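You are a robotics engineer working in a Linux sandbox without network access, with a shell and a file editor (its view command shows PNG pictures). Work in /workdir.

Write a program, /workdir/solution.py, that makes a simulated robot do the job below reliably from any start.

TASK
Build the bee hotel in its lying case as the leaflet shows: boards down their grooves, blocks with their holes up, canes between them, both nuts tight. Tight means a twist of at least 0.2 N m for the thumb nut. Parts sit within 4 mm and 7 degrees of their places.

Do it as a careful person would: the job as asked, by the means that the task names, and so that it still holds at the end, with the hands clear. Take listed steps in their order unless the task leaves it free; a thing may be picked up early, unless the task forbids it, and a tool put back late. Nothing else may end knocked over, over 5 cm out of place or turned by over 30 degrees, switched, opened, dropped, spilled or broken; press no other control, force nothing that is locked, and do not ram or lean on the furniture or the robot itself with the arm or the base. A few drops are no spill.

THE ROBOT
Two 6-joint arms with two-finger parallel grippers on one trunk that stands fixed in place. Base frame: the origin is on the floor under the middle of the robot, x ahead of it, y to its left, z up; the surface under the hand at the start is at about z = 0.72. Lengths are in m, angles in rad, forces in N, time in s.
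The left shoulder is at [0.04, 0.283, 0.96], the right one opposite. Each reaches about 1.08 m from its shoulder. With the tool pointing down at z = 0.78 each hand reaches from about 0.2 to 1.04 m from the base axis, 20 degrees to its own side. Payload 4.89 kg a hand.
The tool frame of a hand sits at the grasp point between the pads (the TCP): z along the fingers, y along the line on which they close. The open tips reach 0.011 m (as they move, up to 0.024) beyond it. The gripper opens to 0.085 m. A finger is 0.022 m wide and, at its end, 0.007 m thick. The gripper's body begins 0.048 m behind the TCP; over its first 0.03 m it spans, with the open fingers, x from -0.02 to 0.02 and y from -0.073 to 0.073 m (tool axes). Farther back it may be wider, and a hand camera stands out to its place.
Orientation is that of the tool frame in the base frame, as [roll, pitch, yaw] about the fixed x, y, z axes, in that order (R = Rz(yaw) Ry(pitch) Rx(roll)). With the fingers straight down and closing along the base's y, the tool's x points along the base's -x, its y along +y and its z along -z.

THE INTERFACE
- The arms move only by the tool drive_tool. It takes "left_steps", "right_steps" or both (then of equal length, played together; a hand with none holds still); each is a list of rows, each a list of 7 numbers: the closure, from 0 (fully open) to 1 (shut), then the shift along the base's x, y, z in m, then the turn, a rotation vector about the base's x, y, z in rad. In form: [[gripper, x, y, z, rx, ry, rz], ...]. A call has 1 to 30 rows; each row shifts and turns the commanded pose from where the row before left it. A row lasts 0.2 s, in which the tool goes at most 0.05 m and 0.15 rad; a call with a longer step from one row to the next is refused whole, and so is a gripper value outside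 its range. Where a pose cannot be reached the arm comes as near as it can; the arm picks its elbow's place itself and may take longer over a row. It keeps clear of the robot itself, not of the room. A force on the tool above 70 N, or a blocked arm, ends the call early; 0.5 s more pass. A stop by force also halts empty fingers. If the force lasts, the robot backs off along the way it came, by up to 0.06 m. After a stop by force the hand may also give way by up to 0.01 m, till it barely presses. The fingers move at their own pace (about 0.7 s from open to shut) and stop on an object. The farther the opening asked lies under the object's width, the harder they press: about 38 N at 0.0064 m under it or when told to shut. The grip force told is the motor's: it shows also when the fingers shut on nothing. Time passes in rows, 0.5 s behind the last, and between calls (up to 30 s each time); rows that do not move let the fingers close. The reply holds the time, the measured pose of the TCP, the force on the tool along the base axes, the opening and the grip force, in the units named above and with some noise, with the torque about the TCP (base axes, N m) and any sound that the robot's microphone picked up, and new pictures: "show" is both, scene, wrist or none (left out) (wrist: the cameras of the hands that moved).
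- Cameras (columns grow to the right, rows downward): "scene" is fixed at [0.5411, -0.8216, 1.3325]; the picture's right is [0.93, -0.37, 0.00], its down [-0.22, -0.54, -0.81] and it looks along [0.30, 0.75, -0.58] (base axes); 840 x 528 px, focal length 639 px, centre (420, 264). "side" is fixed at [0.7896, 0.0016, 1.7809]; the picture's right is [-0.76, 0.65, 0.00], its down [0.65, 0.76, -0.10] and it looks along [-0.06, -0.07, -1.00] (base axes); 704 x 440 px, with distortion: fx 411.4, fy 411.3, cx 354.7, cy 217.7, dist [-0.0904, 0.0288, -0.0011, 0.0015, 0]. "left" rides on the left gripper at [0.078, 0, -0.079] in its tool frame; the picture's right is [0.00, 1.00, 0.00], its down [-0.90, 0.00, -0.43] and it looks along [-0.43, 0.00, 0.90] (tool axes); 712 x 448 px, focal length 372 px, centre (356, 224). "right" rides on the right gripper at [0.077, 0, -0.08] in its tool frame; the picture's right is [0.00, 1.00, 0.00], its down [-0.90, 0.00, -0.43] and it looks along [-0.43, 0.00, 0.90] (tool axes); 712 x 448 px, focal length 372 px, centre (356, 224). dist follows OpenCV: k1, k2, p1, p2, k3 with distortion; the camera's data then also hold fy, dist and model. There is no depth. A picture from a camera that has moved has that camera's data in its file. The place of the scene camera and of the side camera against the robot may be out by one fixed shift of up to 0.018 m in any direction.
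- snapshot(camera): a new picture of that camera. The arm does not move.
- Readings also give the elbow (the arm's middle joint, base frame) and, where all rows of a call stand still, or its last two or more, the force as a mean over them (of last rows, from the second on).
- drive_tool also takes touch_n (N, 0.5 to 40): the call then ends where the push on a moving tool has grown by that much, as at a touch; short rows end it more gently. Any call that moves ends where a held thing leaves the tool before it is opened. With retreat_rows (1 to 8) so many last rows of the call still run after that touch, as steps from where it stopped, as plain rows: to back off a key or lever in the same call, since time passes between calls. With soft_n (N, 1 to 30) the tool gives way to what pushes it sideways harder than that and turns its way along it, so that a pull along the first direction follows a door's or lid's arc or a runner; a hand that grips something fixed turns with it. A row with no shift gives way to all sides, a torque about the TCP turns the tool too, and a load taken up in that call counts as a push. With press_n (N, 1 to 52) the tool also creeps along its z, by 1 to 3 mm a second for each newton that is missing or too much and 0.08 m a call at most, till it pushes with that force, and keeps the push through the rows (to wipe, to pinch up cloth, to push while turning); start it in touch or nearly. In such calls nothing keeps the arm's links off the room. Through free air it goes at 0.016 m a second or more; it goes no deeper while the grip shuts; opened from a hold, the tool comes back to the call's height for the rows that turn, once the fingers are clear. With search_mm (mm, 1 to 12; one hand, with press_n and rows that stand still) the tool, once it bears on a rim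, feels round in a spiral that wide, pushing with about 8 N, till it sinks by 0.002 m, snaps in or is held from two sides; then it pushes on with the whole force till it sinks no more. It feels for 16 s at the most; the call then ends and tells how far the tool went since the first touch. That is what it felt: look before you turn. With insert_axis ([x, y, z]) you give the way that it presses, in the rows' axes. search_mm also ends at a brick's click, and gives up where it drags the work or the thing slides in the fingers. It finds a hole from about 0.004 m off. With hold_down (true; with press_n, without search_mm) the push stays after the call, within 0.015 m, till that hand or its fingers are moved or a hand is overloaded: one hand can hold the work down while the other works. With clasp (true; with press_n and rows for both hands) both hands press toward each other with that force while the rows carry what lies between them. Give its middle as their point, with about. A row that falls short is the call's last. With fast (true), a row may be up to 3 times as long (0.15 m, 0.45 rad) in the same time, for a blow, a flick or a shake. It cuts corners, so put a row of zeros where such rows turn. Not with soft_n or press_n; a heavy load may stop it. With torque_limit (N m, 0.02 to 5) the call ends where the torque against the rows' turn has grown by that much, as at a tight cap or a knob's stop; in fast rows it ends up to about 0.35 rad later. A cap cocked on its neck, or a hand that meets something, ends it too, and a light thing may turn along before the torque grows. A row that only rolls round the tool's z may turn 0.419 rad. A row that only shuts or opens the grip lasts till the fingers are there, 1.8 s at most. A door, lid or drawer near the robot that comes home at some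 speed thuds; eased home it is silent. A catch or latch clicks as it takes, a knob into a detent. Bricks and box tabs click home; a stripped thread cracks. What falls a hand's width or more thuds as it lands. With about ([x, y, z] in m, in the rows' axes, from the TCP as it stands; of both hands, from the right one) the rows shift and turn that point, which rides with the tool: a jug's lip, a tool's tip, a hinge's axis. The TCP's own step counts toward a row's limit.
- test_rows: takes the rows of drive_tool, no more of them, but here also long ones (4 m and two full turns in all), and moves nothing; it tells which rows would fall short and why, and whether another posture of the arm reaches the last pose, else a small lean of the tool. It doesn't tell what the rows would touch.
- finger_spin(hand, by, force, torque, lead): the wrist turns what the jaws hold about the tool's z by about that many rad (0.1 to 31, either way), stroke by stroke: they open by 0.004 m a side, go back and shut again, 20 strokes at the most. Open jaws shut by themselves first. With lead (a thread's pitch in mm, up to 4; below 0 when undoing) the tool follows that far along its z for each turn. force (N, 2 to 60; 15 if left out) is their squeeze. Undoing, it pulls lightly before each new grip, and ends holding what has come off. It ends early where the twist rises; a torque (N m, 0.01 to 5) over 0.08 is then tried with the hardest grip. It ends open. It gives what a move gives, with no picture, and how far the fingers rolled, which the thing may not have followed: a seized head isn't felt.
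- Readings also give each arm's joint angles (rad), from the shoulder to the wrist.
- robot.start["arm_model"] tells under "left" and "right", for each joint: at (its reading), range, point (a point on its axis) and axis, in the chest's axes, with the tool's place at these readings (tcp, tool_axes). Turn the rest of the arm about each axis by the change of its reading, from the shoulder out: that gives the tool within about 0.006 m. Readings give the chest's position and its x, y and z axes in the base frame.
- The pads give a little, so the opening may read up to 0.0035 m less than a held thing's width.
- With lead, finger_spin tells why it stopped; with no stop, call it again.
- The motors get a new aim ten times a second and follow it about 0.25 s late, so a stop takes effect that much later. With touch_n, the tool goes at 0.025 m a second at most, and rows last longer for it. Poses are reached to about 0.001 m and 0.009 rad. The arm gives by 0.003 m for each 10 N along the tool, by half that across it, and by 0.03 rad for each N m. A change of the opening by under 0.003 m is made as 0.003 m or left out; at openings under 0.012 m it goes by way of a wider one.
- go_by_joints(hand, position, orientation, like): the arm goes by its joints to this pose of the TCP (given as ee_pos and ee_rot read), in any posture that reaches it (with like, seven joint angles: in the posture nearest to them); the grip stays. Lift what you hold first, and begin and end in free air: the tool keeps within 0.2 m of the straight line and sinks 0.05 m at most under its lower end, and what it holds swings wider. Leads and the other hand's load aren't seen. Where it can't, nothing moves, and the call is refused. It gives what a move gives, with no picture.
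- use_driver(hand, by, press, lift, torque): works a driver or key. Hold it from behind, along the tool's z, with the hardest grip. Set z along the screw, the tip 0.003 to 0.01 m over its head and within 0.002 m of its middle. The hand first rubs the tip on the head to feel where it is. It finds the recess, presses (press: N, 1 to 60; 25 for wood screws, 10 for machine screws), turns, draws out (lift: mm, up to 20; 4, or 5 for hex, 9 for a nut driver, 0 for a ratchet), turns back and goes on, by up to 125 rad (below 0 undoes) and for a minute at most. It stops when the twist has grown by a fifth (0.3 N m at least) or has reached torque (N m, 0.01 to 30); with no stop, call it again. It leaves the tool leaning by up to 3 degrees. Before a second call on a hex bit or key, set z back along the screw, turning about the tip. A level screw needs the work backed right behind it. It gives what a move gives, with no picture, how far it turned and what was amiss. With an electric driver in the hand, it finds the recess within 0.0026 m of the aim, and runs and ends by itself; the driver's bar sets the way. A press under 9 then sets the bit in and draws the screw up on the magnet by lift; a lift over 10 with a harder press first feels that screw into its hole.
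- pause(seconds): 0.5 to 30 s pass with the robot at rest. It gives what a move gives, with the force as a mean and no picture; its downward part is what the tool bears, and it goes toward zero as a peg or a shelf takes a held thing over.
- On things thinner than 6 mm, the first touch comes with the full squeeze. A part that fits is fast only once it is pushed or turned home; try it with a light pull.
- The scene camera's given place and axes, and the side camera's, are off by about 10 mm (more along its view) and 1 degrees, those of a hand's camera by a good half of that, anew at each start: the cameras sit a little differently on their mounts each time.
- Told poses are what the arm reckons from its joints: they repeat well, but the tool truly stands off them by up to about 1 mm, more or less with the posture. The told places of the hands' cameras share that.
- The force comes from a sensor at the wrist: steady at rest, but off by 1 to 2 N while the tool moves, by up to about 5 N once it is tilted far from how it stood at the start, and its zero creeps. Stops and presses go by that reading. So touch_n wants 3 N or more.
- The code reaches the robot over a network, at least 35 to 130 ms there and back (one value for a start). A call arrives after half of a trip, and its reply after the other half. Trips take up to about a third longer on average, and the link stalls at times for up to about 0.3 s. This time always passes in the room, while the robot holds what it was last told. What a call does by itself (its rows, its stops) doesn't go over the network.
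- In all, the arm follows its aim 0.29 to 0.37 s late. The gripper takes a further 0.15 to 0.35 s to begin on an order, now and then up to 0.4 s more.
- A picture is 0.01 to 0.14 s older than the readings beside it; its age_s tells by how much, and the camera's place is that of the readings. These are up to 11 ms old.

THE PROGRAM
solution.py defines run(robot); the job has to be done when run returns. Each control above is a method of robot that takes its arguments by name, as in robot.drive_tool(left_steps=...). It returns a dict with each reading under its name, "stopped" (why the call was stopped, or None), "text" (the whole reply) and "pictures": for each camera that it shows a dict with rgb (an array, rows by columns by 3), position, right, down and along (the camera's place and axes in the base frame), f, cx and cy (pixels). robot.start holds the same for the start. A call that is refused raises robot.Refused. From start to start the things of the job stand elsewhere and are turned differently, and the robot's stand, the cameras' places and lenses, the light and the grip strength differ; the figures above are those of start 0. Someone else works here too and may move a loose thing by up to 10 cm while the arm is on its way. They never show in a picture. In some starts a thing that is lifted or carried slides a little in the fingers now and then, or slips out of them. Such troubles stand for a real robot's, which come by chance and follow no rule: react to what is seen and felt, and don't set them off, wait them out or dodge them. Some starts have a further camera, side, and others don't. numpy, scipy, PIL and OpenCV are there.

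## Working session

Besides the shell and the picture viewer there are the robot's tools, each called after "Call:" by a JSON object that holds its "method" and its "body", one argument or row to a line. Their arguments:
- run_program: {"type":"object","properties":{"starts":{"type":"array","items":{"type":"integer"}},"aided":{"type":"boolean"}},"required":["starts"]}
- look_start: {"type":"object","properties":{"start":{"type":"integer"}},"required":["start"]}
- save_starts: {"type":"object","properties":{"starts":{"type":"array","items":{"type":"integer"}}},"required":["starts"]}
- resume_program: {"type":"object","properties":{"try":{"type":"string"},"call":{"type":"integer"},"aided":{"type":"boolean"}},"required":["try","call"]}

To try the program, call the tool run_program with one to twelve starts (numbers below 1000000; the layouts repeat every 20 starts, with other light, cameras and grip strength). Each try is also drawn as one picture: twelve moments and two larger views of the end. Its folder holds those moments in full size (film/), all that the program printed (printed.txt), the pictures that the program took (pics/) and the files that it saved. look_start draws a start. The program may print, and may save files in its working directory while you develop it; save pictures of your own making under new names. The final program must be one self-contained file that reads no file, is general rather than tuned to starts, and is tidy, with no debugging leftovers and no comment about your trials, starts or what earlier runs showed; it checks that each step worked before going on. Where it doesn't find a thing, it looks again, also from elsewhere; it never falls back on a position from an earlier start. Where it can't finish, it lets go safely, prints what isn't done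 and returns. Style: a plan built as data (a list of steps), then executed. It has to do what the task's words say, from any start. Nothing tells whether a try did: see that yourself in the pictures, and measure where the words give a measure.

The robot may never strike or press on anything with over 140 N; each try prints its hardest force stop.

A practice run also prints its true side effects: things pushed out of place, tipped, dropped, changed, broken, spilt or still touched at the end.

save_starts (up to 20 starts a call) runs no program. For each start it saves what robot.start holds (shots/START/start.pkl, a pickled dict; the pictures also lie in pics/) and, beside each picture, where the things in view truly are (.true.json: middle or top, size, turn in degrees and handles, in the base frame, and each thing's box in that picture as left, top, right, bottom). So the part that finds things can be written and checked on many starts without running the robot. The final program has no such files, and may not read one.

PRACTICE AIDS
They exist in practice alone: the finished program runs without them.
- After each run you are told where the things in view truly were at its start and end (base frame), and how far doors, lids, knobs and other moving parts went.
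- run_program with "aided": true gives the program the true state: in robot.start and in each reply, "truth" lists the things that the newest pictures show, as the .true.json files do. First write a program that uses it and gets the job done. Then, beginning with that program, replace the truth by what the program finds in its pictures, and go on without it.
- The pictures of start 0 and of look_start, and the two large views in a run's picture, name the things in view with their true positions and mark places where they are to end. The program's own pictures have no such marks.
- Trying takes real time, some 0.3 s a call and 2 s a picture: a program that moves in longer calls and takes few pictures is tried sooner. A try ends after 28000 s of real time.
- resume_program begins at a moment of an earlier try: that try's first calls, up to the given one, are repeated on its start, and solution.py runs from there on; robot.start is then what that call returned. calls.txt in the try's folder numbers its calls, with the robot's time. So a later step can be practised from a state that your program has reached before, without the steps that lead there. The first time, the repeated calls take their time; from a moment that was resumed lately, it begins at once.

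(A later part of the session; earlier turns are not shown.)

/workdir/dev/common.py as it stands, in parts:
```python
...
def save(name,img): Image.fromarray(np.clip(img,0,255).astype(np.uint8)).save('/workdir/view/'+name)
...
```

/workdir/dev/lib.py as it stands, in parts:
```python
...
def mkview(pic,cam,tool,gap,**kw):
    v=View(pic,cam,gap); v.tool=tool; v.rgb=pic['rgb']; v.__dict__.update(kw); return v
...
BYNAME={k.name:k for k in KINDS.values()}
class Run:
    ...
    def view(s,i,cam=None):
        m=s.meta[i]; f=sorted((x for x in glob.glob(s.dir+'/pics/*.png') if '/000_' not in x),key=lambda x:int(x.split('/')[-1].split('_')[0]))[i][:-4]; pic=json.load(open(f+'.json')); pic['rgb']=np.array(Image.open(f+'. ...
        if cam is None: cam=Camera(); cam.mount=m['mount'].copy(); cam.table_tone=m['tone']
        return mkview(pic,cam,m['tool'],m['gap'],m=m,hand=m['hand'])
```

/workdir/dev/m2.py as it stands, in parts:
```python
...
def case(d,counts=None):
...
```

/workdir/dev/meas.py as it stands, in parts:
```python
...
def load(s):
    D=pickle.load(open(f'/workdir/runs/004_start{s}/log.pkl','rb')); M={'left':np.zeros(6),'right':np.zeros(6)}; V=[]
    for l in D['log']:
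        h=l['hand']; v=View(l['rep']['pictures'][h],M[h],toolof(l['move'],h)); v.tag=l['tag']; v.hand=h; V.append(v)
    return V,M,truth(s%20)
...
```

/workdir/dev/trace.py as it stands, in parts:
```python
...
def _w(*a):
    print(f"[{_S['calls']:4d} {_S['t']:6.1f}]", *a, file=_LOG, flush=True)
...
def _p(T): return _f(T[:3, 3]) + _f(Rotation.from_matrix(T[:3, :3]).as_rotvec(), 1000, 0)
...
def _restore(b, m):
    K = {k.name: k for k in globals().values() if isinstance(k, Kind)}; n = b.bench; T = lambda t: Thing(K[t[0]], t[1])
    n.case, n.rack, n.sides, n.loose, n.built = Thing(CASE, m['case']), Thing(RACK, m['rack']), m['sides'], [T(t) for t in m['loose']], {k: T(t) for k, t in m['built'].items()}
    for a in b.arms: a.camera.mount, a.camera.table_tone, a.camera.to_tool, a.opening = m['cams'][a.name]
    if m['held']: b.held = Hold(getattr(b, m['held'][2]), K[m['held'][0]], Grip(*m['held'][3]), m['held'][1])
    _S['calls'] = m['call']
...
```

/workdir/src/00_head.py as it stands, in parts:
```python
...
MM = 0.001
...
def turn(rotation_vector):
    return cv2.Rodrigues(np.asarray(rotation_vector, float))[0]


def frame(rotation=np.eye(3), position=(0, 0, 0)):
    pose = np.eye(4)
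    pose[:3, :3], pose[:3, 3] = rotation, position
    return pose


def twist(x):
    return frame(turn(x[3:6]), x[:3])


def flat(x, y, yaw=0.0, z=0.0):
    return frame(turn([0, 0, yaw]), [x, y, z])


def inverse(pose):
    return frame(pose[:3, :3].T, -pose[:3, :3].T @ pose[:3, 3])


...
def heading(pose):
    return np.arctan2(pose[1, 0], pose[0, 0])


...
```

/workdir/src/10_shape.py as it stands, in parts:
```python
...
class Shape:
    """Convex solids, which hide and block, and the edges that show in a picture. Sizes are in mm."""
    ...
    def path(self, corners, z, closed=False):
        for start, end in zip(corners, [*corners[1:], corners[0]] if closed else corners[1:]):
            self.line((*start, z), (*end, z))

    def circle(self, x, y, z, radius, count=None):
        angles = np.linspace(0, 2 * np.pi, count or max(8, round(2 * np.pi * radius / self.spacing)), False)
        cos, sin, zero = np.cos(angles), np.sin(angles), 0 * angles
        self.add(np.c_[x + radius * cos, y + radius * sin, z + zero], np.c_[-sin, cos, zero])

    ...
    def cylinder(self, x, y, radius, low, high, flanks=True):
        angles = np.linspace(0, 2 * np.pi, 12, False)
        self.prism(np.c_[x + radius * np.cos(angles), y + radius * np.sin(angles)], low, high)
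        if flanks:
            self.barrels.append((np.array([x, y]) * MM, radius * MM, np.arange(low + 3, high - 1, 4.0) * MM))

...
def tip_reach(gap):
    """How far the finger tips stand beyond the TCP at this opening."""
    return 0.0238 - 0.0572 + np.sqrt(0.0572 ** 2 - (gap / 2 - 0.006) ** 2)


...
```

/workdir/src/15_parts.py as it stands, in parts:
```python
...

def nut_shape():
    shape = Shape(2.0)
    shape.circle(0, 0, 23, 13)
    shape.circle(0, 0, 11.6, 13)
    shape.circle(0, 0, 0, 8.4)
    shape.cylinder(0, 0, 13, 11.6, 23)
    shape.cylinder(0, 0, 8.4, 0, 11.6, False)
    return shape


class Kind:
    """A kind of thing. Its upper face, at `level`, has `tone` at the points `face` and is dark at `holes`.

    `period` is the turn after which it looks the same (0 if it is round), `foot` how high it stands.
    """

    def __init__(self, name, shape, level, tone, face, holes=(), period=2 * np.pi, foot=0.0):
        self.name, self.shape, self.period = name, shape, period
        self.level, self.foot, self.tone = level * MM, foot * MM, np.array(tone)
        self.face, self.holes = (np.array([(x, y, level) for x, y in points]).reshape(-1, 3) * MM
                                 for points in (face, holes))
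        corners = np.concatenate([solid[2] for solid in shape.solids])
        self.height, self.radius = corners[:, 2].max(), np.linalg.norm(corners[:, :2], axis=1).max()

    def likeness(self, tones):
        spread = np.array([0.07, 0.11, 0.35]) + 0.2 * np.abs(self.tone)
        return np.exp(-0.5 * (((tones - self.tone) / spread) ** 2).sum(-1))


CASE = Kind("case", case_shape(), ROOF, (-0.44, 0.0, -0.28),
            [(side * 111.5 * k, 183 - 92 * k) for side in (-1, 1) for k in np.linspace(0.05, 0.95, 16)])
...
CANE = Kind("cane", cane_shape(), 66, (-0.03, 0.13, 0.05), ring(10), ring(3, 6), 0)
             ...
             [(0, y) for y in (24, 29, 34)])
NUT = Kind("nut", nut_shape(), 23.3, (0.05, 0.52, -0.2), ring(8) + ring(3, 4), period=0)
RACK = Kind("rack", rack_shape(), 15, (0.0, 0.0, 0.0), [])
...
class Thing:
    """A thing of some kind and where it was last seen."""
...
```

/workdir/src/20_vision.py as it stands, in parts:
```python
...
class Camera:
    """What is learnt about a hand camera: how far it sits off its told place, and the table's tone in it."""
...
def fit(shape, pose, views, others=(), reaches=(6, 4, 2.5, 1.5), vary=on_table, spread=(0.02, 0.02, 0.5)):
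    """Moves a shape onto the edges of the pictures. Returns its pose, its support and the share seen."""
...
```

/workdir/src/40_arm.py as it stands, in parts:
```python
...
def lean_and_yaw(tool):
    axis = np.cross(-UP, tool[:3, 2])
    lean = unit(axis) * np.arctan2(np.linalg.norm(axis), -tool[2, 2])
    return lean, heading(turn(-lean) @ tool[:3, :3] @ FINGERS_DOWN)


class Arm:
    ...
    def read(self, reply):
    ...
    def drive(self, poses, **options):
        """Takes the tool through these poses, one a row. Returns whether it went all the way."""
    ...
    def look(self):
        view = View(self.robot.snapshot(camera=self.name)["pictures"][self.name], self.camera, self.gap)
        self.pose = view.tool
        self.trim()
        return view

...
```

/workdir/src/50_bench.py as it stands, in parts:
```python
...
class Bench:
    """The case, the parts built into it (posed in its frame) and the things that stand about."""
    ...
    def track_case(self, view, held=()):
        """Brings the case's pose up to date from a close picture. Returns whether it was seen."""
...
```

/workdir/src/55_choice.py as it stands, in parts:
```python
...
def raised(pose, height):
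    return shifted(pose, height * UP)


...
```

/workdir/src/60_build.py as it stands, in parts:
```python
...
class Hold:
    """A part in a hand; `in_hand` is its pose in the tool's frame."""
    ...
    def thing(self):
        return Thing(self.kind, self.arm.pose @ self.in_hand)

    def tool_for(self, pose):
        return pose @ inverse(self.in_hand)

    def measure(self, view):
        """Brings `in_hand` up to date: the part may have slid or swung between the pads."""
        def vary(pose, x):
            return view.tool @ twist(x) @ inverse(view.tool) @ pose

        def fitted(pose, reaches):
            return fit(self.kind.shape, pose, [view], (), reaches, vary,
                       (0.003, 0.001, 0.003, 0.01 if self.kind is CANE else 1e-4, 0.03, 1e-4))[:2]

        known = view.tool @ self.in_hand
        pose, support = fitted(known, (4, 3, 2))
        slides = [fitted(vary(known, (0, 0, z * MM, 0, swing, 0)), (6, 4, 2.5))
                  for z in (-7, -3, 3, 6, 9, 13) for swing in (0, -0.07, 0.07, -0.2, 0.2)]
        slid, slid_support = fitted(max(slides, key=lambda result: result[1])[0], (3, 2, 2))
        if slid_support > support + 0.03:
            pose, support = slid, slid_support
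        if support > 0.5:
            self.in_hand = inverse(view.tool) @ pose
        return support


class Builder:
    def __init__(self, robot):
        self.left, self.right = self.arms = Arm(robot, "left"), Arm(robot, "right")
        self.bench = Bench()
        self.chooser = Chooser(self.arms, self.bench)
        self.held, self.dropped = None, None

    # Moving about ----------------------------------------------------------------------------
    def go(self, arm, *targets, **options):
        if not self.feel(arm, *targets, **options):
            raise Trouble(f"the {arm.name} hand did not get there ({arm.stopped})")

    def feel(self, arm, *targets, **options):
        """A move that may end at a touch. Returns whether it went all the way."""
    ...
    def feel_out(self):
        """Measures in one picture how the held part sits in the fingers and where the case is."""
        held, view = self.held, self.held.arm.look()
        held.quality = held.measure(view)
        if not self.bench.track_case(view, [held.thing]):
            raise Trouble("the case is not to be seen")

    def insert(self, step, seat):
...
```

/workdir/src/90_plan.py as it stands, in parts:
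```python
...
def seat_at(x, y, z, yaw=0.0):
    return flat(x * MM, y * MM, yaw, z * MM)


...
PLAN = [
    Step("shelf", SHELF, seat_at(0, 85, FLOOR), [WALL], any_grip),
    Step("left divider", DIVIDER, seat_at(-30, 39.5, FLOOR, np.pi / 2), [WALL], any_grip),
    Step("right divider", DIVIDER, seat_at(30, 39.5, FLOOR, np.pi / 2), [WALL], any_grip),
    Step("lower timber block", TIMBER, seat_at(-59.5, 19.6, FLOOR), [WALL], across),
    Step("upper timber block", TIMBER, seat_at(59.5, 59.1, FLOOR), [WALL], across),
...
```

```bash
cd /workdir && cat dev/trace.py dev/res.py dev/x3.py dev/lib.py dev/lg dev/mk.sh; ls dev runs
```

```text
# ---- development trace
import pickle, time, traceback, sys
_LOG = open('log.txt', 'w'); _PICS = []; _S = {'calls': 0, 't': 0.0, 'b': None, 'states': []}
def _w(*a):
    print(f"[{_S['calls']:4d} {_S['t']:6.1f}]", *a, file=_LOG, flush=True)
def _f(v, k=1000, n=1): return '(' + ' '.join(f'{x*k:.{n}f}' for x in v) + ')'
def _p(T): return _f(T[:3, 3]) + _f(Rotation.from_matrix(T[:3, :3]).as_rotvec(), 1000, 0)
def _more(rep): return ' / '.join(l for l in rep['text'].split('\n') if l and not l.startswith(('left_', 'right_', 'chest', 't:')) and 'joints allow' not in l).replace('the force on the tool changed by as much as was asked', 'TOUCH').replace("; the commanded pose now lies on the row's line, as far along as the tool got", '')
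class _Robot:
    def __init__(s, r): s._r = r; s.start = r.start; s.Refused = r.Refused
    def __getattr__(s, n):
        def call(**k):
            _S['calls'] += 1
            rep = getattr(s._r, n)(**k); _S['t'] = rep.get('t', _S['t']); _S['truth'] = rep.get('truth') or _S.get('truth'); _S['rep'] = rep
            if n not in ('drive_tool', 'snapshot'):
                h = k.get('hand', 'right'); _w(n, k, _f(rep[h + '_ee_pos']), 'F', _f(rep[h + '_force'], 1), 'M', _f(rep[h + '_wrist_torque'], 1, 2), 'g', rep[h + '_finger_gap'], 'j6', rep[h + '_joint angles'][-1], '|', _more(rep))
            elif n == 'drive_tool': _S['more'] = _more(rep)[:260]
            return rep
        return call
_drive = Arm.drive
def _drive2(s, poses, **o):
    ok = _drive(s, poses, **o); b = _S['b']; e = ''
    if b.held is not None and b.bench.case is not None: e = 'part ' + _p(inverse(b.bench.case.pose) @ b.held.thing.pose)
    _w(f'  {s.name[0]} n{len(poses)}', ' '.join(f'{k[:2]}{v}' for k, v in o.items()), _f(s.pose[:3, 3]), 'e', _f(s.pose[:3, 3] - poses[-1][:3, 3]), _f(rotation_between(poses[-1], s.pose), 1000, 0), 'F', _f(s.force, 1), 'Mz', f'{s.torque[2]:.2f}', f'g{s.gap*1e3:.1f}/{s.squeeze:.0f}', e, _S.get('more', ''))
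    return ok
Arm.drive = _drive2
def _state(b):
    T = lambda t: t and (t.kind.name, t.pose)
    return dict(call=_S['calls'], case=b.bench.case and b.bench.case.pose, rack=b.bench.rack and b.bench.rack.pose, sides=b.bench.sides, loose=[T(t) for t in b.bench.loose], built={k: T(t) for k, t in b.bench.built.items()},
                held=b.held and (b.held.kind.name, b.held.in_hand, b.held.arm.name, tuple(b.held.grip)), cams={a.name: (a.camera.mount.copy(), a.camera.table_tone, a.camera.to_tool, a.opening) for a in b.arms})
_look = Arm.look
def _look2(s):
    v = _look(s); b = _S['b']
    _PICS.append(dict(_state(b), hand=s.name, tool=s.pose, gap=s.gap, truth=_S.get('truth'), mount=s.camera.mount.copy(), tone=s.camera.table_tone, by=sys._getframe(1).f_code.co_name))
    _w('  look', s.name); return v
Arm.look = _look2
def _wrap(cls, name, say):
    if not hasattr(cls, name): return
    f = getattr(cls, name)
    def g(s, *a, **k):
        t0 = time.process_time()
        try: r = f(s, *a, **k)
        except Trouble as e:
            if not getattr(e, 'told', 0): _w('TROUBLE', name, e); e.told = 1; _S.setdefault('troubles', []).append(_S['calls'])
            raise
        m = say(s, r, *a)
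        if m: _w(name, m, f'cpu {time.process_time()-t0:.1f}')
        return r
    setattr(cls, name, g)
_wrap(Builder, 'get_bearings', lambda s, r: f'sides {_f(s.bench.sides)} mounts {_f(s.left.camera.mount)} {_f(s.right.camera.mount)} ' + ' '.join(f'{t.kind.name}{_f(t.position[:2],1000,0)}{t.quality:.2f}' for t in s.bench.loose))
_wrap(Builder, 'fetch', lambda s, r, step: f'==== {step.label}: {s.held.arm.name} lean {np.degrees(s.held.grip.lean):.0f}')
_wrap(Builder, 'feel_out', lambda s, r, *a: f'hand q{s.held.quality:.2f} {_p(s.held.in_hand @ s.held.grip.hold)} case q{s.bench.case.quality:.2f} {_p(s.bench.case.pose)} part {_p(inverse(s.bench.case.pose) @ s.held.thing.pose)}')
_wrap(Bench, 'track', lambda s, r, t, v: f'{t.kind.name} {r} q{t.quality:.2f} {_p(t.pose)}')
_wrap(Bench, 'take_stock', lambda s, r, k, *a: f'{k.name} ' + ' '.join(f'{_f(t.position,1000,0)}{t.quality:.2f}' for t in r))
for _n in ('set_down', 'draw_rack', 'search'): _wrap(Builder, _n, lambda *a: 'done')
for _n in ('grasp', 'insert', 'build_in', 'recover'): _wrap(Builder, _n, lambda *a: '')
_init = Builder.__init__
def _init2(s, *a): _S['b'] = s; _init(s, *a)
Builder.__init__ = _init2
def _restore(b, m):
    K = {k.name: k for k in globals().values() if isinstance(k, Kind)}; n = b.bench; T = lambda t: Thing(K[t[0]], t[1])
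    n.case, n.rack, n.sides, n.loose, n.built = Thing(CASE, m['case']), Thing(RACK, m['rack']), m['sides'], [T(t) for t in m['loose']], {k: T(t) for k, t in m['built'].items()}
    for a in b.arms: a.camera.mount, a.camera.table_tone, a.camera.to_tool, a.opening = m['cams'][a.name]
    if m['held']: b.held = Hold(getattr(b, m['held'][2]), K[m['held'][0]], Grip(*m['held'][3]), m['held'][1])
    _S['calls'] = m['call']
_run = run
def run(robot):
    try: _run(_Robot(robot))
    except SystemExit: pass
    except Exception: _w(traceback.format_exc()); print(traceback.format_exc()[-600:])
    pickle.dump(_PICS, open('views.pkl', 'wb')); print('troubles', _S.get('troubles'))
# usage: res.py RUN_startS CALL body.py  -> solution.py that resumes with the state of the last picture at or before CALL
import sys,pickle,base64,subprocess
M=pickle.load(open(f'/workdir/runs/{sys.argv[1]}/views.pkl','rb')); m=[x for x in M if x['call']<=int(sys.argv[2])][-1]; m={k:v for k,v in m.items() if k!='truth'}
print('resume at call',m['call'],m['by'],'held',m['held'] and m['held'][0],list(m['built']))
open('/tmp/res_extra.py','w').write(f"\nimport base64\n_M=pickle.loads(base64.b64decode({base64.b64encode(pickle.dumps(m))!r}))\n"+open(sys.argv[3]).read())
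subprocess.run(['/workdir/dev/mk.sh','dev/trace.py','/tmp/res_extra.py'],cwd='/workdir')
def _run(robot):
    B=Builder(robot); _restore(B,_M); step=PLAN[-2]; held=B.held; arm=held.arm; bench=B.bench
    B.feel_out()
    P=inverse(bench.case.pose)@held.thing.pose; seat=flat(-.042,.110,heading(P),.0582)
    goal=lambda l: held.tool_for(bench.case.pose@raised(seat,l*MM-seat[2,3]))
    B.go(arm,goal(84),step=.004); B.go(arm,goal(76),step=.002,rest=3); B.feel_out()
    B.feel(arm,goal(71),goal(56),step=.0012,touch_n=4); arm.look()
    for k in range(8):
        rep=robot.finger_spin(hand=arm.name,by=6.28,force=15,torque=0.07,lead=1.0); arm.read(rep)
        _w('LEVEL',(inverse(bench.case.pose)@held.thing.pose)[2,3]); arm.look()
        if 'rolled 6' not in rep['text'] and k>0 and 'twist' in rep['text']: break
from common import *
import time
np.set_printoptions(precision=3,suppress=True,linewidth=170)
for f in sorted(glob.glob('/workdir/src/*.py')): exec(compile(open(f).read(),f,'exec'))
KINDS={'hotel case':CASE,'grooved shelf':SHELF,'divider':DIVIDER,'timber block':TIMBER,'clay block':CLAY,'bamboo cane':CANE,'yellow gable':GABLE,'thumb nut':NUT}
def tthing(t):
    k=KINDS[t['name']]; T=flat(*t['centre'][:2],np.radians(t['yaw']),t['foot_top_z'][0])
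    return Thing(k,T@flat(0,{CASE:-.0895,GABLE:-.0225}.get(k,0)))
def mkview(pic,cam,tool,gap,**kw):
    v=View(pic,cam,gap); v.tool=tool; v.rgb=pic['rgb']; v.__dict__.update(kw); return v
def old(run,s):
    D=pickle.load(open(f'/workdir/runs/{run}_start{s}/log.pkl','rb')); C={h:Camera() for h in ('left','right')}; V=[]
    for l in D['log']:
        h=l['hand']
        if run=='006': V.append(mkview(l['pic'],C[h],l['tool'],l['gap'],tag=l['tag'],hand=h))
        else: V.append(mkview(l['rep']['pictures'][h],C[h],frame(Rot.from_euler('xyz',l['move'][h+'_ee_rot']).as_matrix(),l['move'][h+'_ee_pos']),OPEN,tag=l['tag'],hand=h))
    cal=pickle.load(open('/workdir/dev/'+('cal6.pkl' if run=='006' else 'cal.pkl'),'rb'))
    for h in C:
        C[h].mount[:]=cal[s,h][0]+(0 if run=='006' else np.r_[0,-.0013,.0027,0,0,0])
        P=np.array([(x,y,.72) for x in np.arange(.46,.85,.01) for y in np.arange(-.55,.33,.01)]); ref=[]
        for v in V:
            if v.tag=='survey' and v.hand==h: u=v.project(P); ref.append(v.tones_at(u[v.inside(u)]))
        C[h].table_tone=np.median(np.concatenate(ref),0)
    return V,C,[tthing(t) for t in (D['truth'] if run=='006' else truth(s%20))]
OLD=[('006',s) for s in (2,5,26,50,72,99)]+[('004',s) for s in (0,1,23,44,65,88,113,134,155,177)]
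def draw(v,things,others=(),k=2):
    im=cv2.resize(v.rgb,None,fx=k,fy=k,interpolation=cv2.INTER_CUBIC).clip(0,255).astype(np.uint8)
    for sh,T in things:
        e=Edges(v,sh,T,[o for o in others if o[1] is not T],2)
        for u,s,o in zip(v.project(apply(T,e.points)),e.strength,e.offsets):
            cv2.circle(im,tuple(int(round(a)) for a in (u+.5)*k-.5),1,(0,0,255) if s*np.exp(-.5*o*o)>.4 else (255,0,0),-1)
    return im
def rect(v,T,z,ext,res):
    X,Y=np.meshgrid(np.arange(ext[0],ext[1],res),np.arange(ext[3],ext[2],-res))
    return sample(v.rgb,v.project(apply(T,np.dstack([X,Y,0*X+z])*MM)))
BYNAME={k.name:k for k in KINDS.values()}
class Run:
    def __init__(s,name):
        s.dir=glob.glob(f'/workdir/runs/{name}*')[0] if '_' not in name else f'/workdir/runs/{name}'; s.meta=pickle.load(open(s.dir+'/views.pkl','rb'))
    def at(s,call): return s.view(min(range(len(s.meta)),key=lambda i:abs(s.meta[i]['call']-call)))
    def view(s,i,cam=None):
        m=s.meta[i]; f=sorted((x for x in glob.glob(s.dir+'/pics/*.png') if '/000_' not in x),key=lambda x:int(x.split('/')[-1].split('_')[0]))[i][:-4]; pic=json.load(open(f+'.json')); pic['rgb']=np.array(Image.open(f+'.png').convert('RGB'))
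        if cam is None: cam=Camera(); cam.mount=m['mount'].copy(); cam.table_tone=m['tone']
        return mkview(pic,cam,m['tool'],m['gap'],m=m,hand=m['hand'])
#!/bin/bash
# lg RUN START FROM TO [width]
awk -F'[][]' -v a=$3 -v b=$4 '{split($2,x," "); if (x[1]>=a && x[1]<=b) print}' /workdir/runs/$1_start$2/log.txt | sed -E 's/stopped in row ([0-9]+) \((left|right) hand\):/@\1/; s/; the commanded pose is now the measured one//; s/ cpu [0-9.]+$//; s/^\[ */[/; s/  +/ /g' | grep -v " look " | cut -c1-${5:-190}
#!/bin/bash
# mk.sh extra...: concatenates the sources (and extra dev files) into solution.py
cd /workdir; cat src/*.py "$@" > solution.py; python3 -m py_compile solution.py
dev:
cal.pkl
cal0r.npy
cal6.pkl
common.py
d6.py
lg
lib.py
lib0.py
m1.py
m2.py
m3.py
m4.py
meas.py
mk.sh
res.py
src_old
t.py
t1.py
t2.py
t3.py
t4.py
t5.py
t6.py
t7.py
trace.py
x1.py
x2.py
x3.py

runs:
002_start0
003_start0
004_start0
004_start1
004_start113
004_start134
004_start155
004_start177
004_start23
004_start44
004_start65
004_start88
005_start23
006_start2
006_start26
006_start5
006_start50
006_start72
006_start99
007_start10
007_start12
007_start3
008_start10
008_start12
008_start3
009_start10
009_start3
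010_start10
010_start3
011_start21
011_start29
011_start33
011_start38
011_start54
011_start6
012_start54
```

```bash
cd /workdir && python - <<'E'
import re
p='src/15_parts.py'; s=open(p).read()
old=s[s.index("def nut_shape():"):s.index("class Kind:")]
new='''def nut_shape():
    shape = Shape()
    for z, radius in (24, 12.15), (22.6, 13), (13.6, 13):
        shape.circle(0, 0, z, radius, 36)
    for z in 2.35, 0:
        shape.circle(0, 0, z, 8.4, 24)
    shape.cylinder(0, 0, 13, 13.6, 22.6)
    for radius, low, high in (12.15, 22.6, 23.9), (5.5, 2.35, 13.6), (8.4, 0, 2.35):
        shape.cylinder(0, 0, radius, low, high, False)
    return shape


'''
s=s.replace(old,new).replace('nut_shape(), 23.3,','nut_shape(), 23.8,')
open(p,'w').write(s)
p='src/60_build.py'; s=open(p).read()
old=s[s.index("    def measure(self, view):"):s.index("class Builder:")]
new='''    def measure(self, view):
        """Brings `in_hand` up to date: the part may have slid or swung between the pads."""
        pads = view.tool @ frame(position=(0, 0, tip_reach(self.grip.width) - 0.005))
        spread = np.array([0.003, 0.001, 0.003, 1e-5, 0.03, 1e-5])
        if not self.kind.period:          # of a round part one picture doesn't tell that much
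            spread[[0, 3, 4]] = (1e-5, 0.01, 0.03) if self.kind is CANE else 1e-5

        def vary(pose, x):
            return pads @ twist(x) @ inverse(pads) @ pose

        def fitted(pose, reaches):
            return fit(self.kind.shape, pose, [view], (), reaches, vary, spread)[:2]

        known = view.tool @ self.in_hand
        pose, support = fitted(known, (4, 3, 2))
        slides = [fitted(vary(known, (0, 0, z * MM, 0, swing, 0)), (6, 4, 2.5)) for z in (-7, -3, 3, 6, 9, 13)
                  for swing in ((0,) if self.kind is NUT else (0, -0.07, 0.07, -0.2, 0.2))]
        slid, slid_support = fitted(max(slides, key=lambda result: result[1])[0], (3, 2, 2))
        if slid_support > support + 0.03:
            pose, support = slid, slid_support
        if support > 0.5:
            self.in_hand = inverse(view.tool) @ pose
        return support


'''
s=s.replace(old,new); open(p,'w').write(s)
E
dev/lg 011 54 400 420; cat runs/012_start54/log.txt | cut -c1-230
```

```text
[400 651.9] r n5 to5 (767.9 -195.4 804.9) e (-0.0 -0.6 2.7) (4 -2 -2) F (0.2 -1.1 1.5) Mz -0.05 g12.0/22 part (-0.0 110.5 49.9)(-4 2 -2) @5 TOUCH
[401 653.2] r n1 (768.4 -194.6 804.8) e (0.5 0.8 -0.1) (-2 -0 -0) F (-0.1 0.1 1.4) Mz -0.01 g19.9/0 
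[402 654.7] r n4 (768.1 -194.7 834.8) e (-0.3 -0.1 0.0) (-1 -0 -0) F (-0.3 1.1 0.5) Mz -0.03 g19.9/0 
[403 655.6] r n1 (768.0 -194.7 838.1) e (-0.1 0.0 0.2) (-0 -0 -0) F (-0.3 0.8 0.0) Mz -0.04 g19.9/0 
[404 659.2] r n14 (783.4 -618.8 846.7) e (0.3 0.7 -0.6) (3 -2 3) F (-0.3 0.9 0.6) Mz -0.02 g56.0/0 
[405 659.2] track nut True q0.76 (783.0 -619.2 720.0)(0 0 -551)
[406 660.9] r n4 (782.4 -619.4 787.5) e (-0.6 -0.2 0.1) (3 -2 3) F (-0.7 1.3 1.3) Mz 0.00 g42.0/0 
[407 663.3] r n8 to5 (783.5 -619.6 759.5) e (0.5 -0.4 0.1) (3 -2 3) F (-0.3 -0.3 1.4) Mz -0.02 g42.0/0 
[408 663.3] track nut True q0.70 (783.0 -619.2 720.0)(0 0 -551)
[409 665.5] r n1 (783.5 -619.6 759.6) e (0.0 0.0 0.1) (2 -1 2) F (-0.1 0.2 1.0) Mz -0.01 g26.0/22 
[410 665.5] feel_out hand (0.6 0.0 0.2)(0 -0 0) case q0.81 (765.0 -83.9 720.1)(-0 -0 -3115) part (-3.2 535.6 0.1)(0 4 2568)
[411 667.1] r n4 (783.1 -619.4 789.3) e (-0.4 0.2 -0.3) (1 -0 1) F (-0.3 0.1 -0.2) Mz -0.03 g26.0/22 part (-3.5 535.3 29.6)(1 5 2568) 
[412 668.2] r n2 (783.7 -619.3 847.1) e (0.6 0.1 0.2) (0 -0 0) F (-0.4 0.9 0.2) Mz -0.03 g26.0/22 part (-4.1 535.2 87.4)(1 5 2568) 
[412 668.2] fetch ==== left nut: right lean 0
[413 671.7] r n14 (809.7 -192.6 846.8) e (-0.8 0.2 -0.8) (-2 2 -8) F (0.3 -0.5 0.4) Mz -0.02 g26.0/22 part (-41.1 109.9 87.1)(-3 -2 3134) 
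[414 671.7] feel_out hand (0.6 0.0 0.2)(0 -0 0) case q0.92 (764.7 -82.8 720.0)(-0 0 -3115) part (-41.4 111.4 87.3)(-3 -4 3134)
[415 672.8] r n1 (810.0 -191.7 841.6) e (-0.3 -0.1 0.5) (-2 1 2) F (-0.6 0.5 0.6) Mz -0.02 g26.0/22 part (-41.7 110.1 82.0)(2 3 -3140) 
[416 674.7] r n6 (810.6 -191.7 834.3) e (0.3 -0.1 0.2) (-2 1 2) F (-0.2 0.5 0.2) Mz -0.01 g26.0/22 part (-42.3 110.1 74.7)(2 3 -3140) 
[417 674.7] feel_out hand (0.6 0.0 0.2)(0 -0 0) case q0.90 (764.5 -82.8 720.2)(0 0 -3114) part (-42.3 110.5 74.7)(3 5 -3141)
[ 418    0.0]   look right
[ 418    0.0] feel_out hand q0.87 (-5.0 1.2 3.8)(0 42 -0) case q0.88 (764.7 -82.7 720.1)(0 0 -3114) part (-46.3 109.4 71.2)(69 4 -3140) cpu 0.4
[ 419  676.8]   r n4  (804.7 -191.8 846.6) e (0.2 1.0 -0.4) (-4 -2 -1) F (-0.3 0.0 -0.5) Mz -0.04 g26.0/23 part (-42.3 109.2 83.6)(2 -6 3142) 
[ 420  678.9]   r n7  (804.6 -191.8 838.2) e (0.1 1.0 -0.8) (-4 -2 -1) F (0.3 0.6 0.1) Mz -0.02 g26.0/22 part (-42.2 109.2 75.2)(2 -6 3142) 
[ 421  678.9]   look right
[ 421  678.9] feel_out hand q0.85 (-5.2 1.1 4.0)(0 43 -0) case q0.89 (764.7 -82.6 719.9)(0 0 -3114) part (-42.5 109.5 75.1)(-0 7 -3141) cpu 0.3
[ 422  682.5]   r n17 to4 (804.7 -192.9 827.2) e (0.3 -0.2 8.1) (-4 -1 -1) F (0.3 0.8 1.7) Mz -0.01 g26.0/23 part (-42.4 110.4 64.1)(1 -6 3142) stopped in row 13 (right hand): TOUCH
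[ 423  682.5]   look right
[ 424  704.6] finger_spin {'hand': 'right', 'by': 6.28, 'force': 15, 'torque': 0.07, 'lead': 1.0} (803.2 -190.8 832.2) F (-0.4 0.0 0.5) M (0.00 -0.01 -0.03) g 0.0 j6 -0.424 | fingers rolled: 2.618 / strokes: 2 / stopped: the grip 
[ 424  704.6] LEVEL 0.0691275948275083
[ 425  704.6]   look right
[ 426  706.9] finger_spin {'hand': 'right', 'by': 6.28, 'force': 15, 'torque': 0.07, 'lead': 1.0} (803.2 -190.9 832.2) F (-0.2 0.5 0.6) M (-0.09 0.01 -0.04) g 0.0 j6 -0.424 | fingers rolled: 0.0 / strokes: 0 / stopped: the jaws ar
[ 426  706.9] LEVEL 0.06913291469172556
[ 427  706.9]   look right
[ 428  709.2] finger_spin {'hand': 'right', 'by': 6.28, 'force': 15, 'torque': 0.07, 'lead': 1.0} (803.2 -190.9 832.2) F (-0.1 -0.1 0.5) M (0.00 0.03 -0.03) g 0.0 j6 -0.424 | fingers rolled: 0.0 / strokes: 0 / stopped: the jaws ar
[ 428  709.2] LEVEL 0.06913291469172556
[ 429  709.2]   look right
[ 430  711.5] finger_spin {'hand': 'right', 'by': 6.28, 'force': 15, 'torque': 0.07, 'lead': 1.0} (803.2 -190.9 832.2) F (-0.1 0.1 0.3) M (-0.02 0.03 -0.03) g 0.0 j6 -0.424 | fingers rolled: 0.0 / strokes: 0 / stopped: the jaws ar
[ 430  711.5] LEVEL 0.06913291469172556
[ 431  711.5]   look right
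[ 432  713.8] finger_spin {'hand': 'right', 'by': 6.28, 'force': 15, 'torque': 0.07, 'lead': 1.0} (803.2 -190.9 832.2) F (-0.3 0.2 0.7) M (-0.04 0.00 -0.04) g 0.0 j6 -0.424 | fingers rolled: 0.0 / strokes: 0 / stopped: the jaws ar
[ 432  713.8] LEVEL 0.06913291469172556
[ 433  713.8]   look right
[ 434  716.1] finger_spin {'hand': 'right', 'by': 6.28, 'force': 15, 'torque': 0.07, 'lead': 1.0} (803.2 -190.9 832.2) F (0.0 0.1 0.6) M (-0.02 0.06 -0.04) g 0.0 j6 -0.424 | fingers rolled: 0.0 / strokes: 0 / stopped: the jaws are
[ 434  716.1] LEVEL 0.06913291469172556
[ 435  716.1]   look right
[ 436  718.5] finger_spin {'hand': 'right', 'by': 6.28, 'force': 15, 'torque': 0.07, 'lead': 1.0} (803.2 -190.9 832.2) F (-0.3 0.6 0.6) M (-0.08 0.00 -0.04) g 0.0 j6 -0.424 | fingers rolled: 0.0 / strokes: 0 / stopped: the jaws ar
[ 436  718.5] LEVEL 0.06913291469172556
[ 437  718.5]   look right
[ 438  720.8] finger_spin {'hand': 'right', 'by': 6.28, 'force': 15, 'torque': 0.07, 'lead': 1.0} (803.2 -190.9 832.2) F (0.0 0.4 0.8) M (-0.07 0.05 -0.03) g 0.0 j6 -0.424 | fingers rolled: 0.0 / strokes: 0 / stopped: the jaws are
[ 438  720.8] LEVEL 0.06913291469172556
[ 439  720.8]   look right
```

```bash
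cd /workdir && cat > dev/x3.py <<'E'
def _run(robot):
    B=Builder(robot); _restore(B,_M); step=PLAN[-2]; held=B.held; arm=held.arm; bench=B.bench
    B.feel_out()
    P=inverse(bench.case.pose)@held.thing.pose; seat=flat(-.042,.110,heading(P),.0582)
    goal=lambda l: held.tool_for(bench.case.pose@raised(seat,l*MM-seat[2,3]))
    B.go(arm,goal(84),step=.004); B.go(arm,goal(76),step=.002,rest=3); B.feel_out()
    B.feel(arm,goal(71),goal(56),step=.0012,touch_n=4); arm.look()
    for k in range(8):
        rep=robot.finger_spin(hand=arm.name,by=6.28,force=15,torque=0.07,lead=1.0); arm.read(rep)
        _w('LEVEL',(inverse(bench.case.pose)@held.thing.pose)[2,3], rep['text'][-300:].replace('\n',' / ')); arm.look()
        if 'nothing' in rep['text'] or 'twist' in rep['text']: break
E
python dev/res.py 011_start54 417 dev/x3.py
```

```text
resume at call 417 feel_out held nut ['shelf', 'left divider', 'right divider', 'lower timber block', 'upper timber block', 'upper clay block', 'lower clay block', 'first cane', 'second cane', 'third cane', 'fourth cane', 'fifth cane', 'sixth cane', 'gable']
```

Call:
{"method": "resume_program", "body": {
  "try": "011_start54",
  "call": 417
}}

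```text
start 54: the program ran to its end; ended at 890 s after 20 calls; force stops 0; side effects: none; picture: runs/013_start54/film.png
truly, at the start (base frame, m): hotel case middle [0.768, -0.175, 0.754], turned -179.0 degrees; grooved shelf middle [0.939, 0.109, 0.75], turned -88.0 degrees; divider middle [0.889, 0.167, 0.75], turned -88.0 degrees; divider middle [0.892, 0.047, 0.75], turned -88.0 degrees; timber block middle [0.841, -0.364, 0.752], turned -100.0 degrees; timber block middle [0.855, -0.469, 0.752], turned -87.0 degrees; clay block middle [0.925, -0.327, 0.752], turned -90.0 degrees; clay block middle [0.946, -0.4, 0.752], turned -90.0 degrees; bamboo cane middle [0.71, -0.028, 0.753], turned -58.0 degrees; bamboo cane middle [0.76, 0.045, 0.753], turned -95.0 degrees; bamboo cane middle [0.705, 0.11, 0.753], turned -120.0 degrees; bamboo cane middle [0.811, -0.017, 0.753], turned -95.0 degrees; bamboo cane middle [0.653, 0.073, 0.753], turned -80.0 degrees; bamboo cane middle [0.828, 0.141, 0.753], turned 68.0 degrees; yellow gable middle [0.651, -0.383, 0.733], turned 127.0 degrees; thumb nut middle [0.758, 0.26, 0.732], turned -91.0 degrees
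truly, at the end (base frame, m): hotel case middle [0.768, -0.173, 0.754], turned -178.0 degrees; grooved shelf middle [0.768, -0.169, 0.753], turned -178.0 degrees; divider middle [0.797, -0.122, 0.753], turned -89.0 degrees; divider middle [0.737, -0.125, 0.753], turned 91.0 degrees; timber block middle [0.826, -0.102, 0.76], turned 1.0 degrees; timber block middle [0.708, -0.144, 0.76], turned 2.0 degrees; clay block middle [0.827, -0.14, 0.76], turned 2.0 degrees; clay block middle [0.707, -0.105, 0.76], turned 1.0 degrees; bamboo cane middle [0.754, -0.124, 0.761], turned -59.0 degrees; bamboo cane middle [0.755, -0.151, 0.761], turned -106.0 degrees; bamboo cane middle [0.78, -0.149, 0.761], turned -129.0 degrees; bamboo cane middle [0.78, -0.122, 0.761], turned -34.0 degrees; bamboo cane middle [0.752, -0.098, 0.761], turned -93.0 degrees; bamboo cane middle [0.779, -0.096, 0.761], turned 52.0 degrees; yellow gable middle [0.77, -0.215, 0.783], turned -178.0 degrees; thumb nut middle [0.758, 0.26, 0.732], turned -91.0 degrees
troubles None
```

```bash
cd /workdir && cut -c1-330 runs/013_start54/log.txt | sed -E 's/  +/ /g'; ls runs/013_start54/pics
```

```text
[ 418 0.0] look right
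[ 418 0.0] feel_out hand q0.74 (0.6 1.3 -0.6)(0 -0 0) case q0.90 (764.8 -82.6 719.8)(0 0 -3114) part (-42.3 109.2 75.5)(3 5 -3141) cpu 0.1
[ 419 676.3] r n3 (810.8 -192.6 842.0) e (0.3 0.1 -0.6) (-2 2 -0) F (-0.4 0.7 0.2) Mz -0.04 g26.0/22 part (-42.3 110.0 83.4)(3 3 -3142) 
[ 420 678.6] r n8 (810.6 -192.8 834.4) e (0.1 -0.1 -0.2) (-2 2 -0) F (-0.8 0.0 0.3) Mz -0.02 g26.0/22 part (-42.1 110.2 75.8)(3 3 -3142) 
[ 421 678.6] look right
[ 421 678.6] feel_out hand q0.74 (0.6 1.2 -0.6)(0 -0 0) case q0.90 (764.6 -82.7 720.2)(0 0 -3114) part (-42.2 110.3 75.8)(3 4 -3141) cpu 0.1
[ 422 681.7] r n18 to4 (810.9 -191.9 823.8) e (0.6 0.8 8.8) (-2 2 -1) F (-1.0 0.5 1.5) Mz -0.01 g26.0/23 part (-42.6 109.3 64.8)(-3 -3 3141) stopped in row 12 (right hand): TOUCH
[ 423 681.7] look right
[ 424 713.7] finger_spin {'hand': 'right', 'by': 6.28, 'force': 15, 'torque': 0.07, 'lead': 1.0} (810.8 -191.9 822.9) F (-0.3 0.9 0.4) M (-0.15 -0.01 -0.02) g 0.0388 j6 0.091 | fingers rolled: 6.283 / strokes: 4
[ 424 713.7] LEVEL 0.06390067038994018 .01, -0.02] / right_finger_gap: 0.0388 / right_grip_force: 0.1 / right_joint angles: [0.124, 0.855, 0.0, 1.176, 2.037, 1.573, 0.091] / right_elbow: [0.3769, -0.374, 1.239] / chest position: [0.0002, -0.0001, 0.96] / chest axes: [[1.0, 0.0, 0.0], [0.0, 1.0, 0.0], [0.0, 0.0, 1.0]] / fingers 
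[ 425 713.7] look right
[ 426 747.0] finger_spin {'hand': 'right', 'by': 6.28, 'force': 15, 'torque': 0.07, 'lead': 1.0} (810.4 -191.8 821.4) F (-0.8 1.0 0.7) M (-0.14 -0.07 -0.02) g 0.0388 j6 0.084 | fingers rolled: 6.283 / strokes: 4
[ 426 747.0] LEVEL 0.06239302225821575 .07, -0.02] / right_finger_gap: 0.0388 / right_grip_force: 0.1 / right_joint angles: [0.126, 0.857, 0.0, 1.178, 2.04, 1.578, 0.084] / right_elbow: [0.3781, -0.3731, 1.238] / chest position: [0.0002, -0.0001, 0.96] / chest axes: [[1.0, 0.0, 0.0], [0.0, 1.0, 0.0], [0.0, 0.0, 1.0]] / fingers 
[ 427 747.0] look right
[ 428 779.4] finger_spin {'hand': 'right', 'by': 6.28, 'force': 15, 'torque': 0.07, 'lead': 1.0} (810.3 -191.5 820.4) F (-0.5 0.1 0.6) M (-0.01 -0.02 -0.02) g 0.0388 j6 0.08 | fingers rolled: 6.283 / strokes: 4
[ 428 779.4] LEVEL 0.06138581129734766 0.02, -0.02] / right_finger_gap: 0.0388 / right_grip_force: 0.1 / right_joint angles: [0.129, 0.859, 0.0, 1.18, 2.046, 1.587, 0.08] / right_elbow: [0.3779, -0.372, 1.2379] / chest position: [0.0002, -0.0001, 0.96] / chest axes: [[1.0, 0.0, 0.0], [0.0, 1.0, 0.0], [0.0, 0.0, 1.0]] / fingers 
[ 429 779.4] look right
[ 430 812.6] finger_spin {'hand': 'right', 'by': 6.28, 'force': 15, 'torque': 0.07, 'lead': 1.0} (810.5 -191.9 819.5) F (-0.2 0.7 1.1) M (-0.12 0.02 -0.02) g 0.0384 j6 0.072 | fingers rolled: 6.283 / strokes: 4
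[ 430 812.6] LEVEL 0.06048399154176076 0.02, -0.02] / right_finger_gap: 0.0384 / right_grip_force: 0.1 / right_joint angles: [0.129, 0.86, 0.0, 1.176, 2.042, 1.588, 0.072] / right_elbow: [0.379, -0.372, 1.2371] / chest position: [0.0002, -0.0001, 0.96] / chest axes: [[1.0, 0.0, 0.0], [0.0, 1.0, 0.0], [0.0, 0.0, 1.0]] / fingers 
[ 431 812.6] look right
[ 432 844.8] finger_spin {'hand': 'right', 'by': 6.28, 'force': 15, 'torque': 0.07, 'lead': 1.0} (811.1 -191.6 818.6) F (-0.4 0.3 0.6) M (-0.05 -0.02 -0.03) g 0.0384 j6 0.065 | fingers rolled: 6.283 / strokes: 4
[ 432 844.8] LEVEL 0.05958200437155037 02, -0.03] / right_finger_gap: 0.0384 / right_grip_force: 0.1 / right_joint angles: [0.129, 0.862, 0.0, 1.178, 2.049, 1.59, 0.065] / right_elbow: [0.3791, -0.3712, 1.2371] / chest position: [0.0002, -0.0001, 0.96] / chest axes: [[1.0, 0.0, 0.0], [0.0, 1.0, 0.0], [0.0, 0.0, 1.0]] / fingers 
[ 433 844.8] look right
[ 434 877.0] finger_spin {'hand': 'right', 'by': 6.28, 'force': 15, 'torque': 0.07, 'lead': 1.0} (810.3 -192.0 818.1) F (-0.1 -0.2 0.7) M (0.04 0.03 -0.02) g 0.0384 j6 0.058 | fingers rolled: 6.283 / strokes: 4
[ 434 877.0] LEVEL 0.059079505769345286 .03, -0.02] / right_finger_gap: 0.0384 / right_grip_force: 0.0 / right_joint angles: [0.133, 0.86, 0.0, 1.183, 2.054, 1.597, 0.058] / right_elbow: [0.3779, -0.3709, 1.237] / chest position: [0.0002, -0.0001, 0.96] / chest axes: [[1.0, 0.0, 0.0], [0.0, 1.0, 0.0], [0.0, 0.0, 1.0]] / fingers
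[ 435 877.0] look right
[ 436 889.7] finger_spin {'hand': 'right', 'by': 6.28, 'force': 15, 'torque': 0.07, 'lead': 1.0} (810.3 -192.1 818.2) F (-0.6 0.5 1.0) M (-0.08 -0.06 -0.01) g 0.0384 j6 0.136 | fingers rolled: 0.0 / strokes: 2 / stopped: the twist at the wrist rose to the torque asked for
[ 436 889.7] LEVEL 0.059180263731387406 ight_joint angles: [0.131, 0.859, 0.0, 1.185, 2.058, 1.595, 0.136] / right_elbow: [0.378, -0.3711, 1.2381] / chest position: [0.0002, -0.0001, 0.96] / chest axes: [[1.0, 0.0, 0.0], [0.0, 1.0, 0.0], [0.0, 0.0, 1.0]] / fingers rolled: 0.0 / strokes: 2 / stopped: the twist at the wrist rose 
[ 437 889.7] look right
460_right.json
460_right.png
461_right.json
461_right.png
464_right.json
464_right.png
466_right.json
466_right.png
469_right.json
469_right.png
471_right.json
471_right.png
474_right.json
474_right.png
476_right.json
476_right.png
479_right.json
479_right.png
481_right.json
481_right.png
484_right.json
484_right.png
```

```bash
cd /workdir && python - <<'E'
import sys; sys.path.insert(0,'dev')
from lib import *
ims=[np.array(Image.open(f'runs/013_start54/pics/{n}_right.png').convert('RGB'))[100:400,200:520] for n in (461,464,466,471,481,484)]
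ims=[cv2.resize(i,None,fx=1.5,fy=1.5,interpolation=cv2.INTER_CUBIC) for i in ims]
Image.fromarray(np.vstack([np.hstack(ims[:3]),np.hstack(ims[3:])])).save('view/a.png')
E
```

```text
(no output)
```

View /workdir/view/a.png

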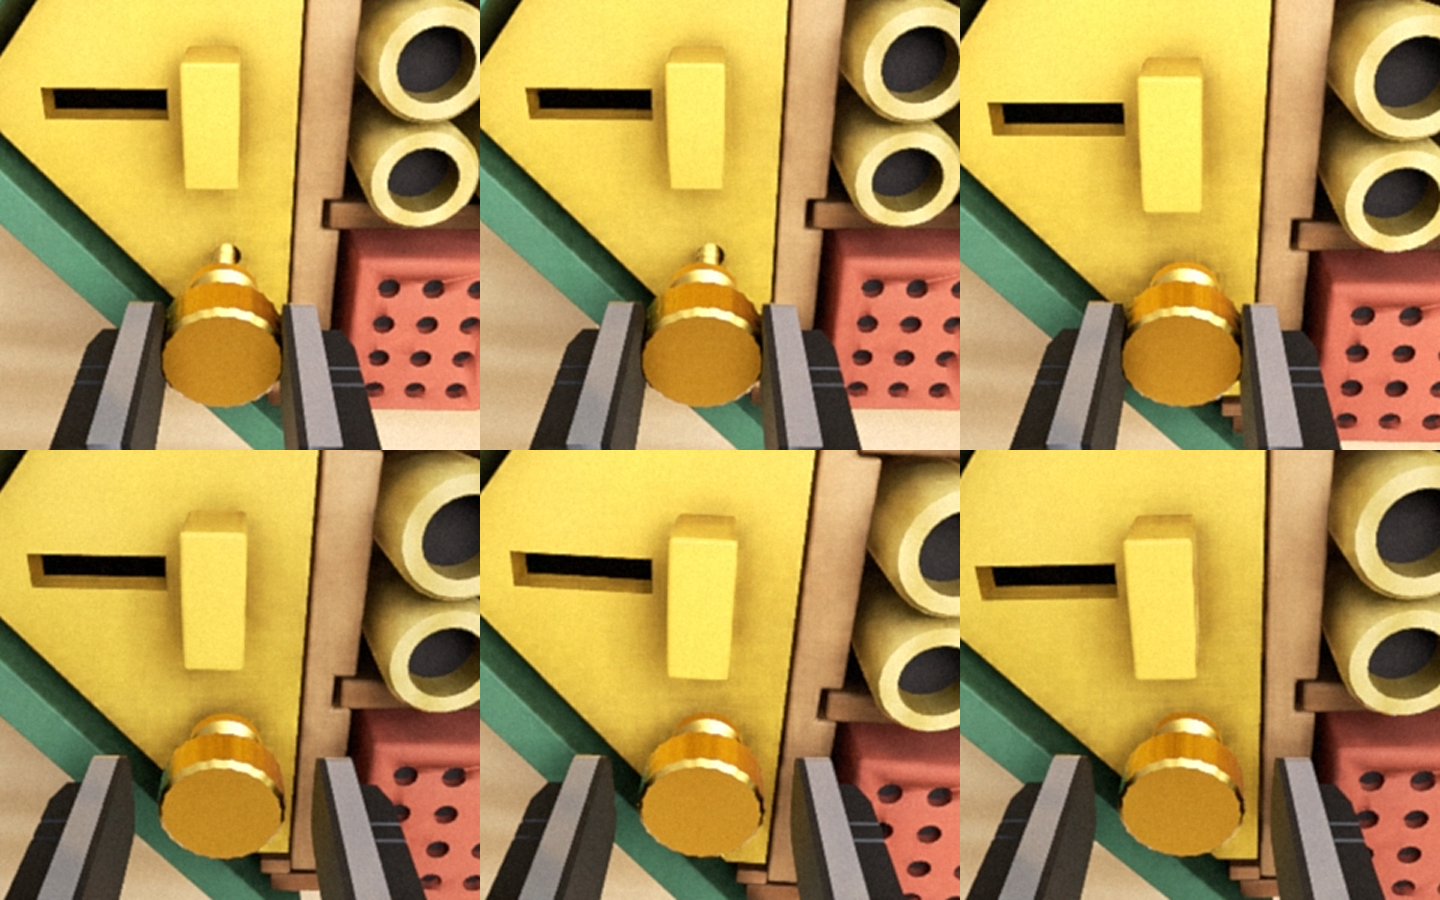

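```bash
cd /workdir && tail -5 runs/013_start54/calls.txt | cut -c1-200; python - <<'E'
import sys; sys.path.insert(0,'dev')
from lib import *
R=Run('013_start54')
fs=sorted((x for x in glob.glob(R.dir+'/pics/*.png')),key=lambda x:int(x.split('/')[-1].split('_')[0]))
print(len(fs),len(R.meta))
for i,m in enumerate(R.meta):
    if i<2: continue
    v=R.view(i+1) if len(fs)>len(R.meta) and False else None
    f=fs[i+len(fs)-len(R.meta)][:-4]; pic=json.load(open(f+'.json')); pic['rgb']=np.array(Image.open(f+'.png').convert('RGB'))
    cam=Camera(); cam.mount=m['mount'].copy(); cam.table_tone=m['tone']; v=mkview(pic,cam,m['tool'],m['gap'])
    b=Bench(); b.case=Thing(CASE,m['case']); b.built={k:Thing(BYNAME[t[0]],t[1]) for k,t in m['built'].items()}
    ok=b.track_case(v,[Thing(NUT,b.case.pose@seat_at(-42,110,61))])
    res=[fit(NUT.shape,b.case.pose@seat_at(-42,110,z),[v],(),(3,2,1.5),freely,[1e-5,1e-5,.005,1e-5,1e-5,1e-5]) for z in range(56,68,2)]
    p,s,sh=max(res,key=lambda r:r[1])
    print(m['call'],ok,b.case.position*1e3,round(heading(b.case.pose),4),(inverse(b.case.pose)@p)[:3,3]*1e3,round(s,2))
E
```

```text
433 844.8 s snapshot
434 877.0 s finger_spin
435 877.0 s snapshot
436 889.7 s finger_spin
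437 889.8 s snapshot
11 10
423 True [764.782 -82.3   719.826] -3.1103 [-42.    110.     64.963] 0.74
425 True [764.834 -82.486 719.979] -3.1099 [-42.    110.001  64.045] 0.77
427 True [764.843 -82.366 719.952] -3.111 [-42.    110.001  62.842] 0.75
429 True [764.991 -82.172 720.038] -3.1105 [-42.    110.001  61.999] 0.75
431 True [764.752 -82.414 719.889] -3.1108 [-42.    110.001  60.991] 0.74
433 True [765.116 -82.506 719.934] -3.1108 [-42.    110.001  60.12 ] 0.73
435 True [765.434 -82.752 720.052] -3.112 [-42.    110.001  59.067] 0.75
437 True [765.289 -82.865 720.004] -3.1116 [-42.    110.001  59.07 ] 0.77
```

```bash
cd /workdir && cat > dev/x4.py <<'E'
def _run(robot):
    B=Builder(robot); _restore(B,_M); arm=B.held.arm; bench=B.bench; B.held=None
    def case(tag):
        v=arm.look(); bench.track_case(v,[Thing(NUT,bench.case.pose@seat_at(-42,110,59))]); _w(tag,_p(bench.case.pose))
    case('start')
    for tq in .15,.3:
        rep=robot.finger_spin(hand=arm.name,by=3.0,force=15,torque=tq,lead=1.0); arm.read(rep); case(f'after {tq}')
    arm.opening=0.0; arm.drive([arm.aim]*3)
    _w('M0',arm.torque)
    for k in range(14):
        arm.drive([frame(turn([0,0,-.03])@arm.aim[:3,:3],arm.aim[:3,3])]*4); _w('M',arm.torque,'yaw',lean_and_yaw(arm.pose)[1])
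        if k%4==3: case('turning')
    case('end')
E
python dev/res.py 013_start54 437 dev/x4.py
```

```text
resume at call 437 _run held nut ['shelf', 'left divider', 'right divider', 'lower timber block', 'upper timber block', 'upper clay block', 'lower clay block', 'first cane', 'second cane', 'third cane', 'fourth cane', 'fifth cane', 'sixth cane', 'gable']
```

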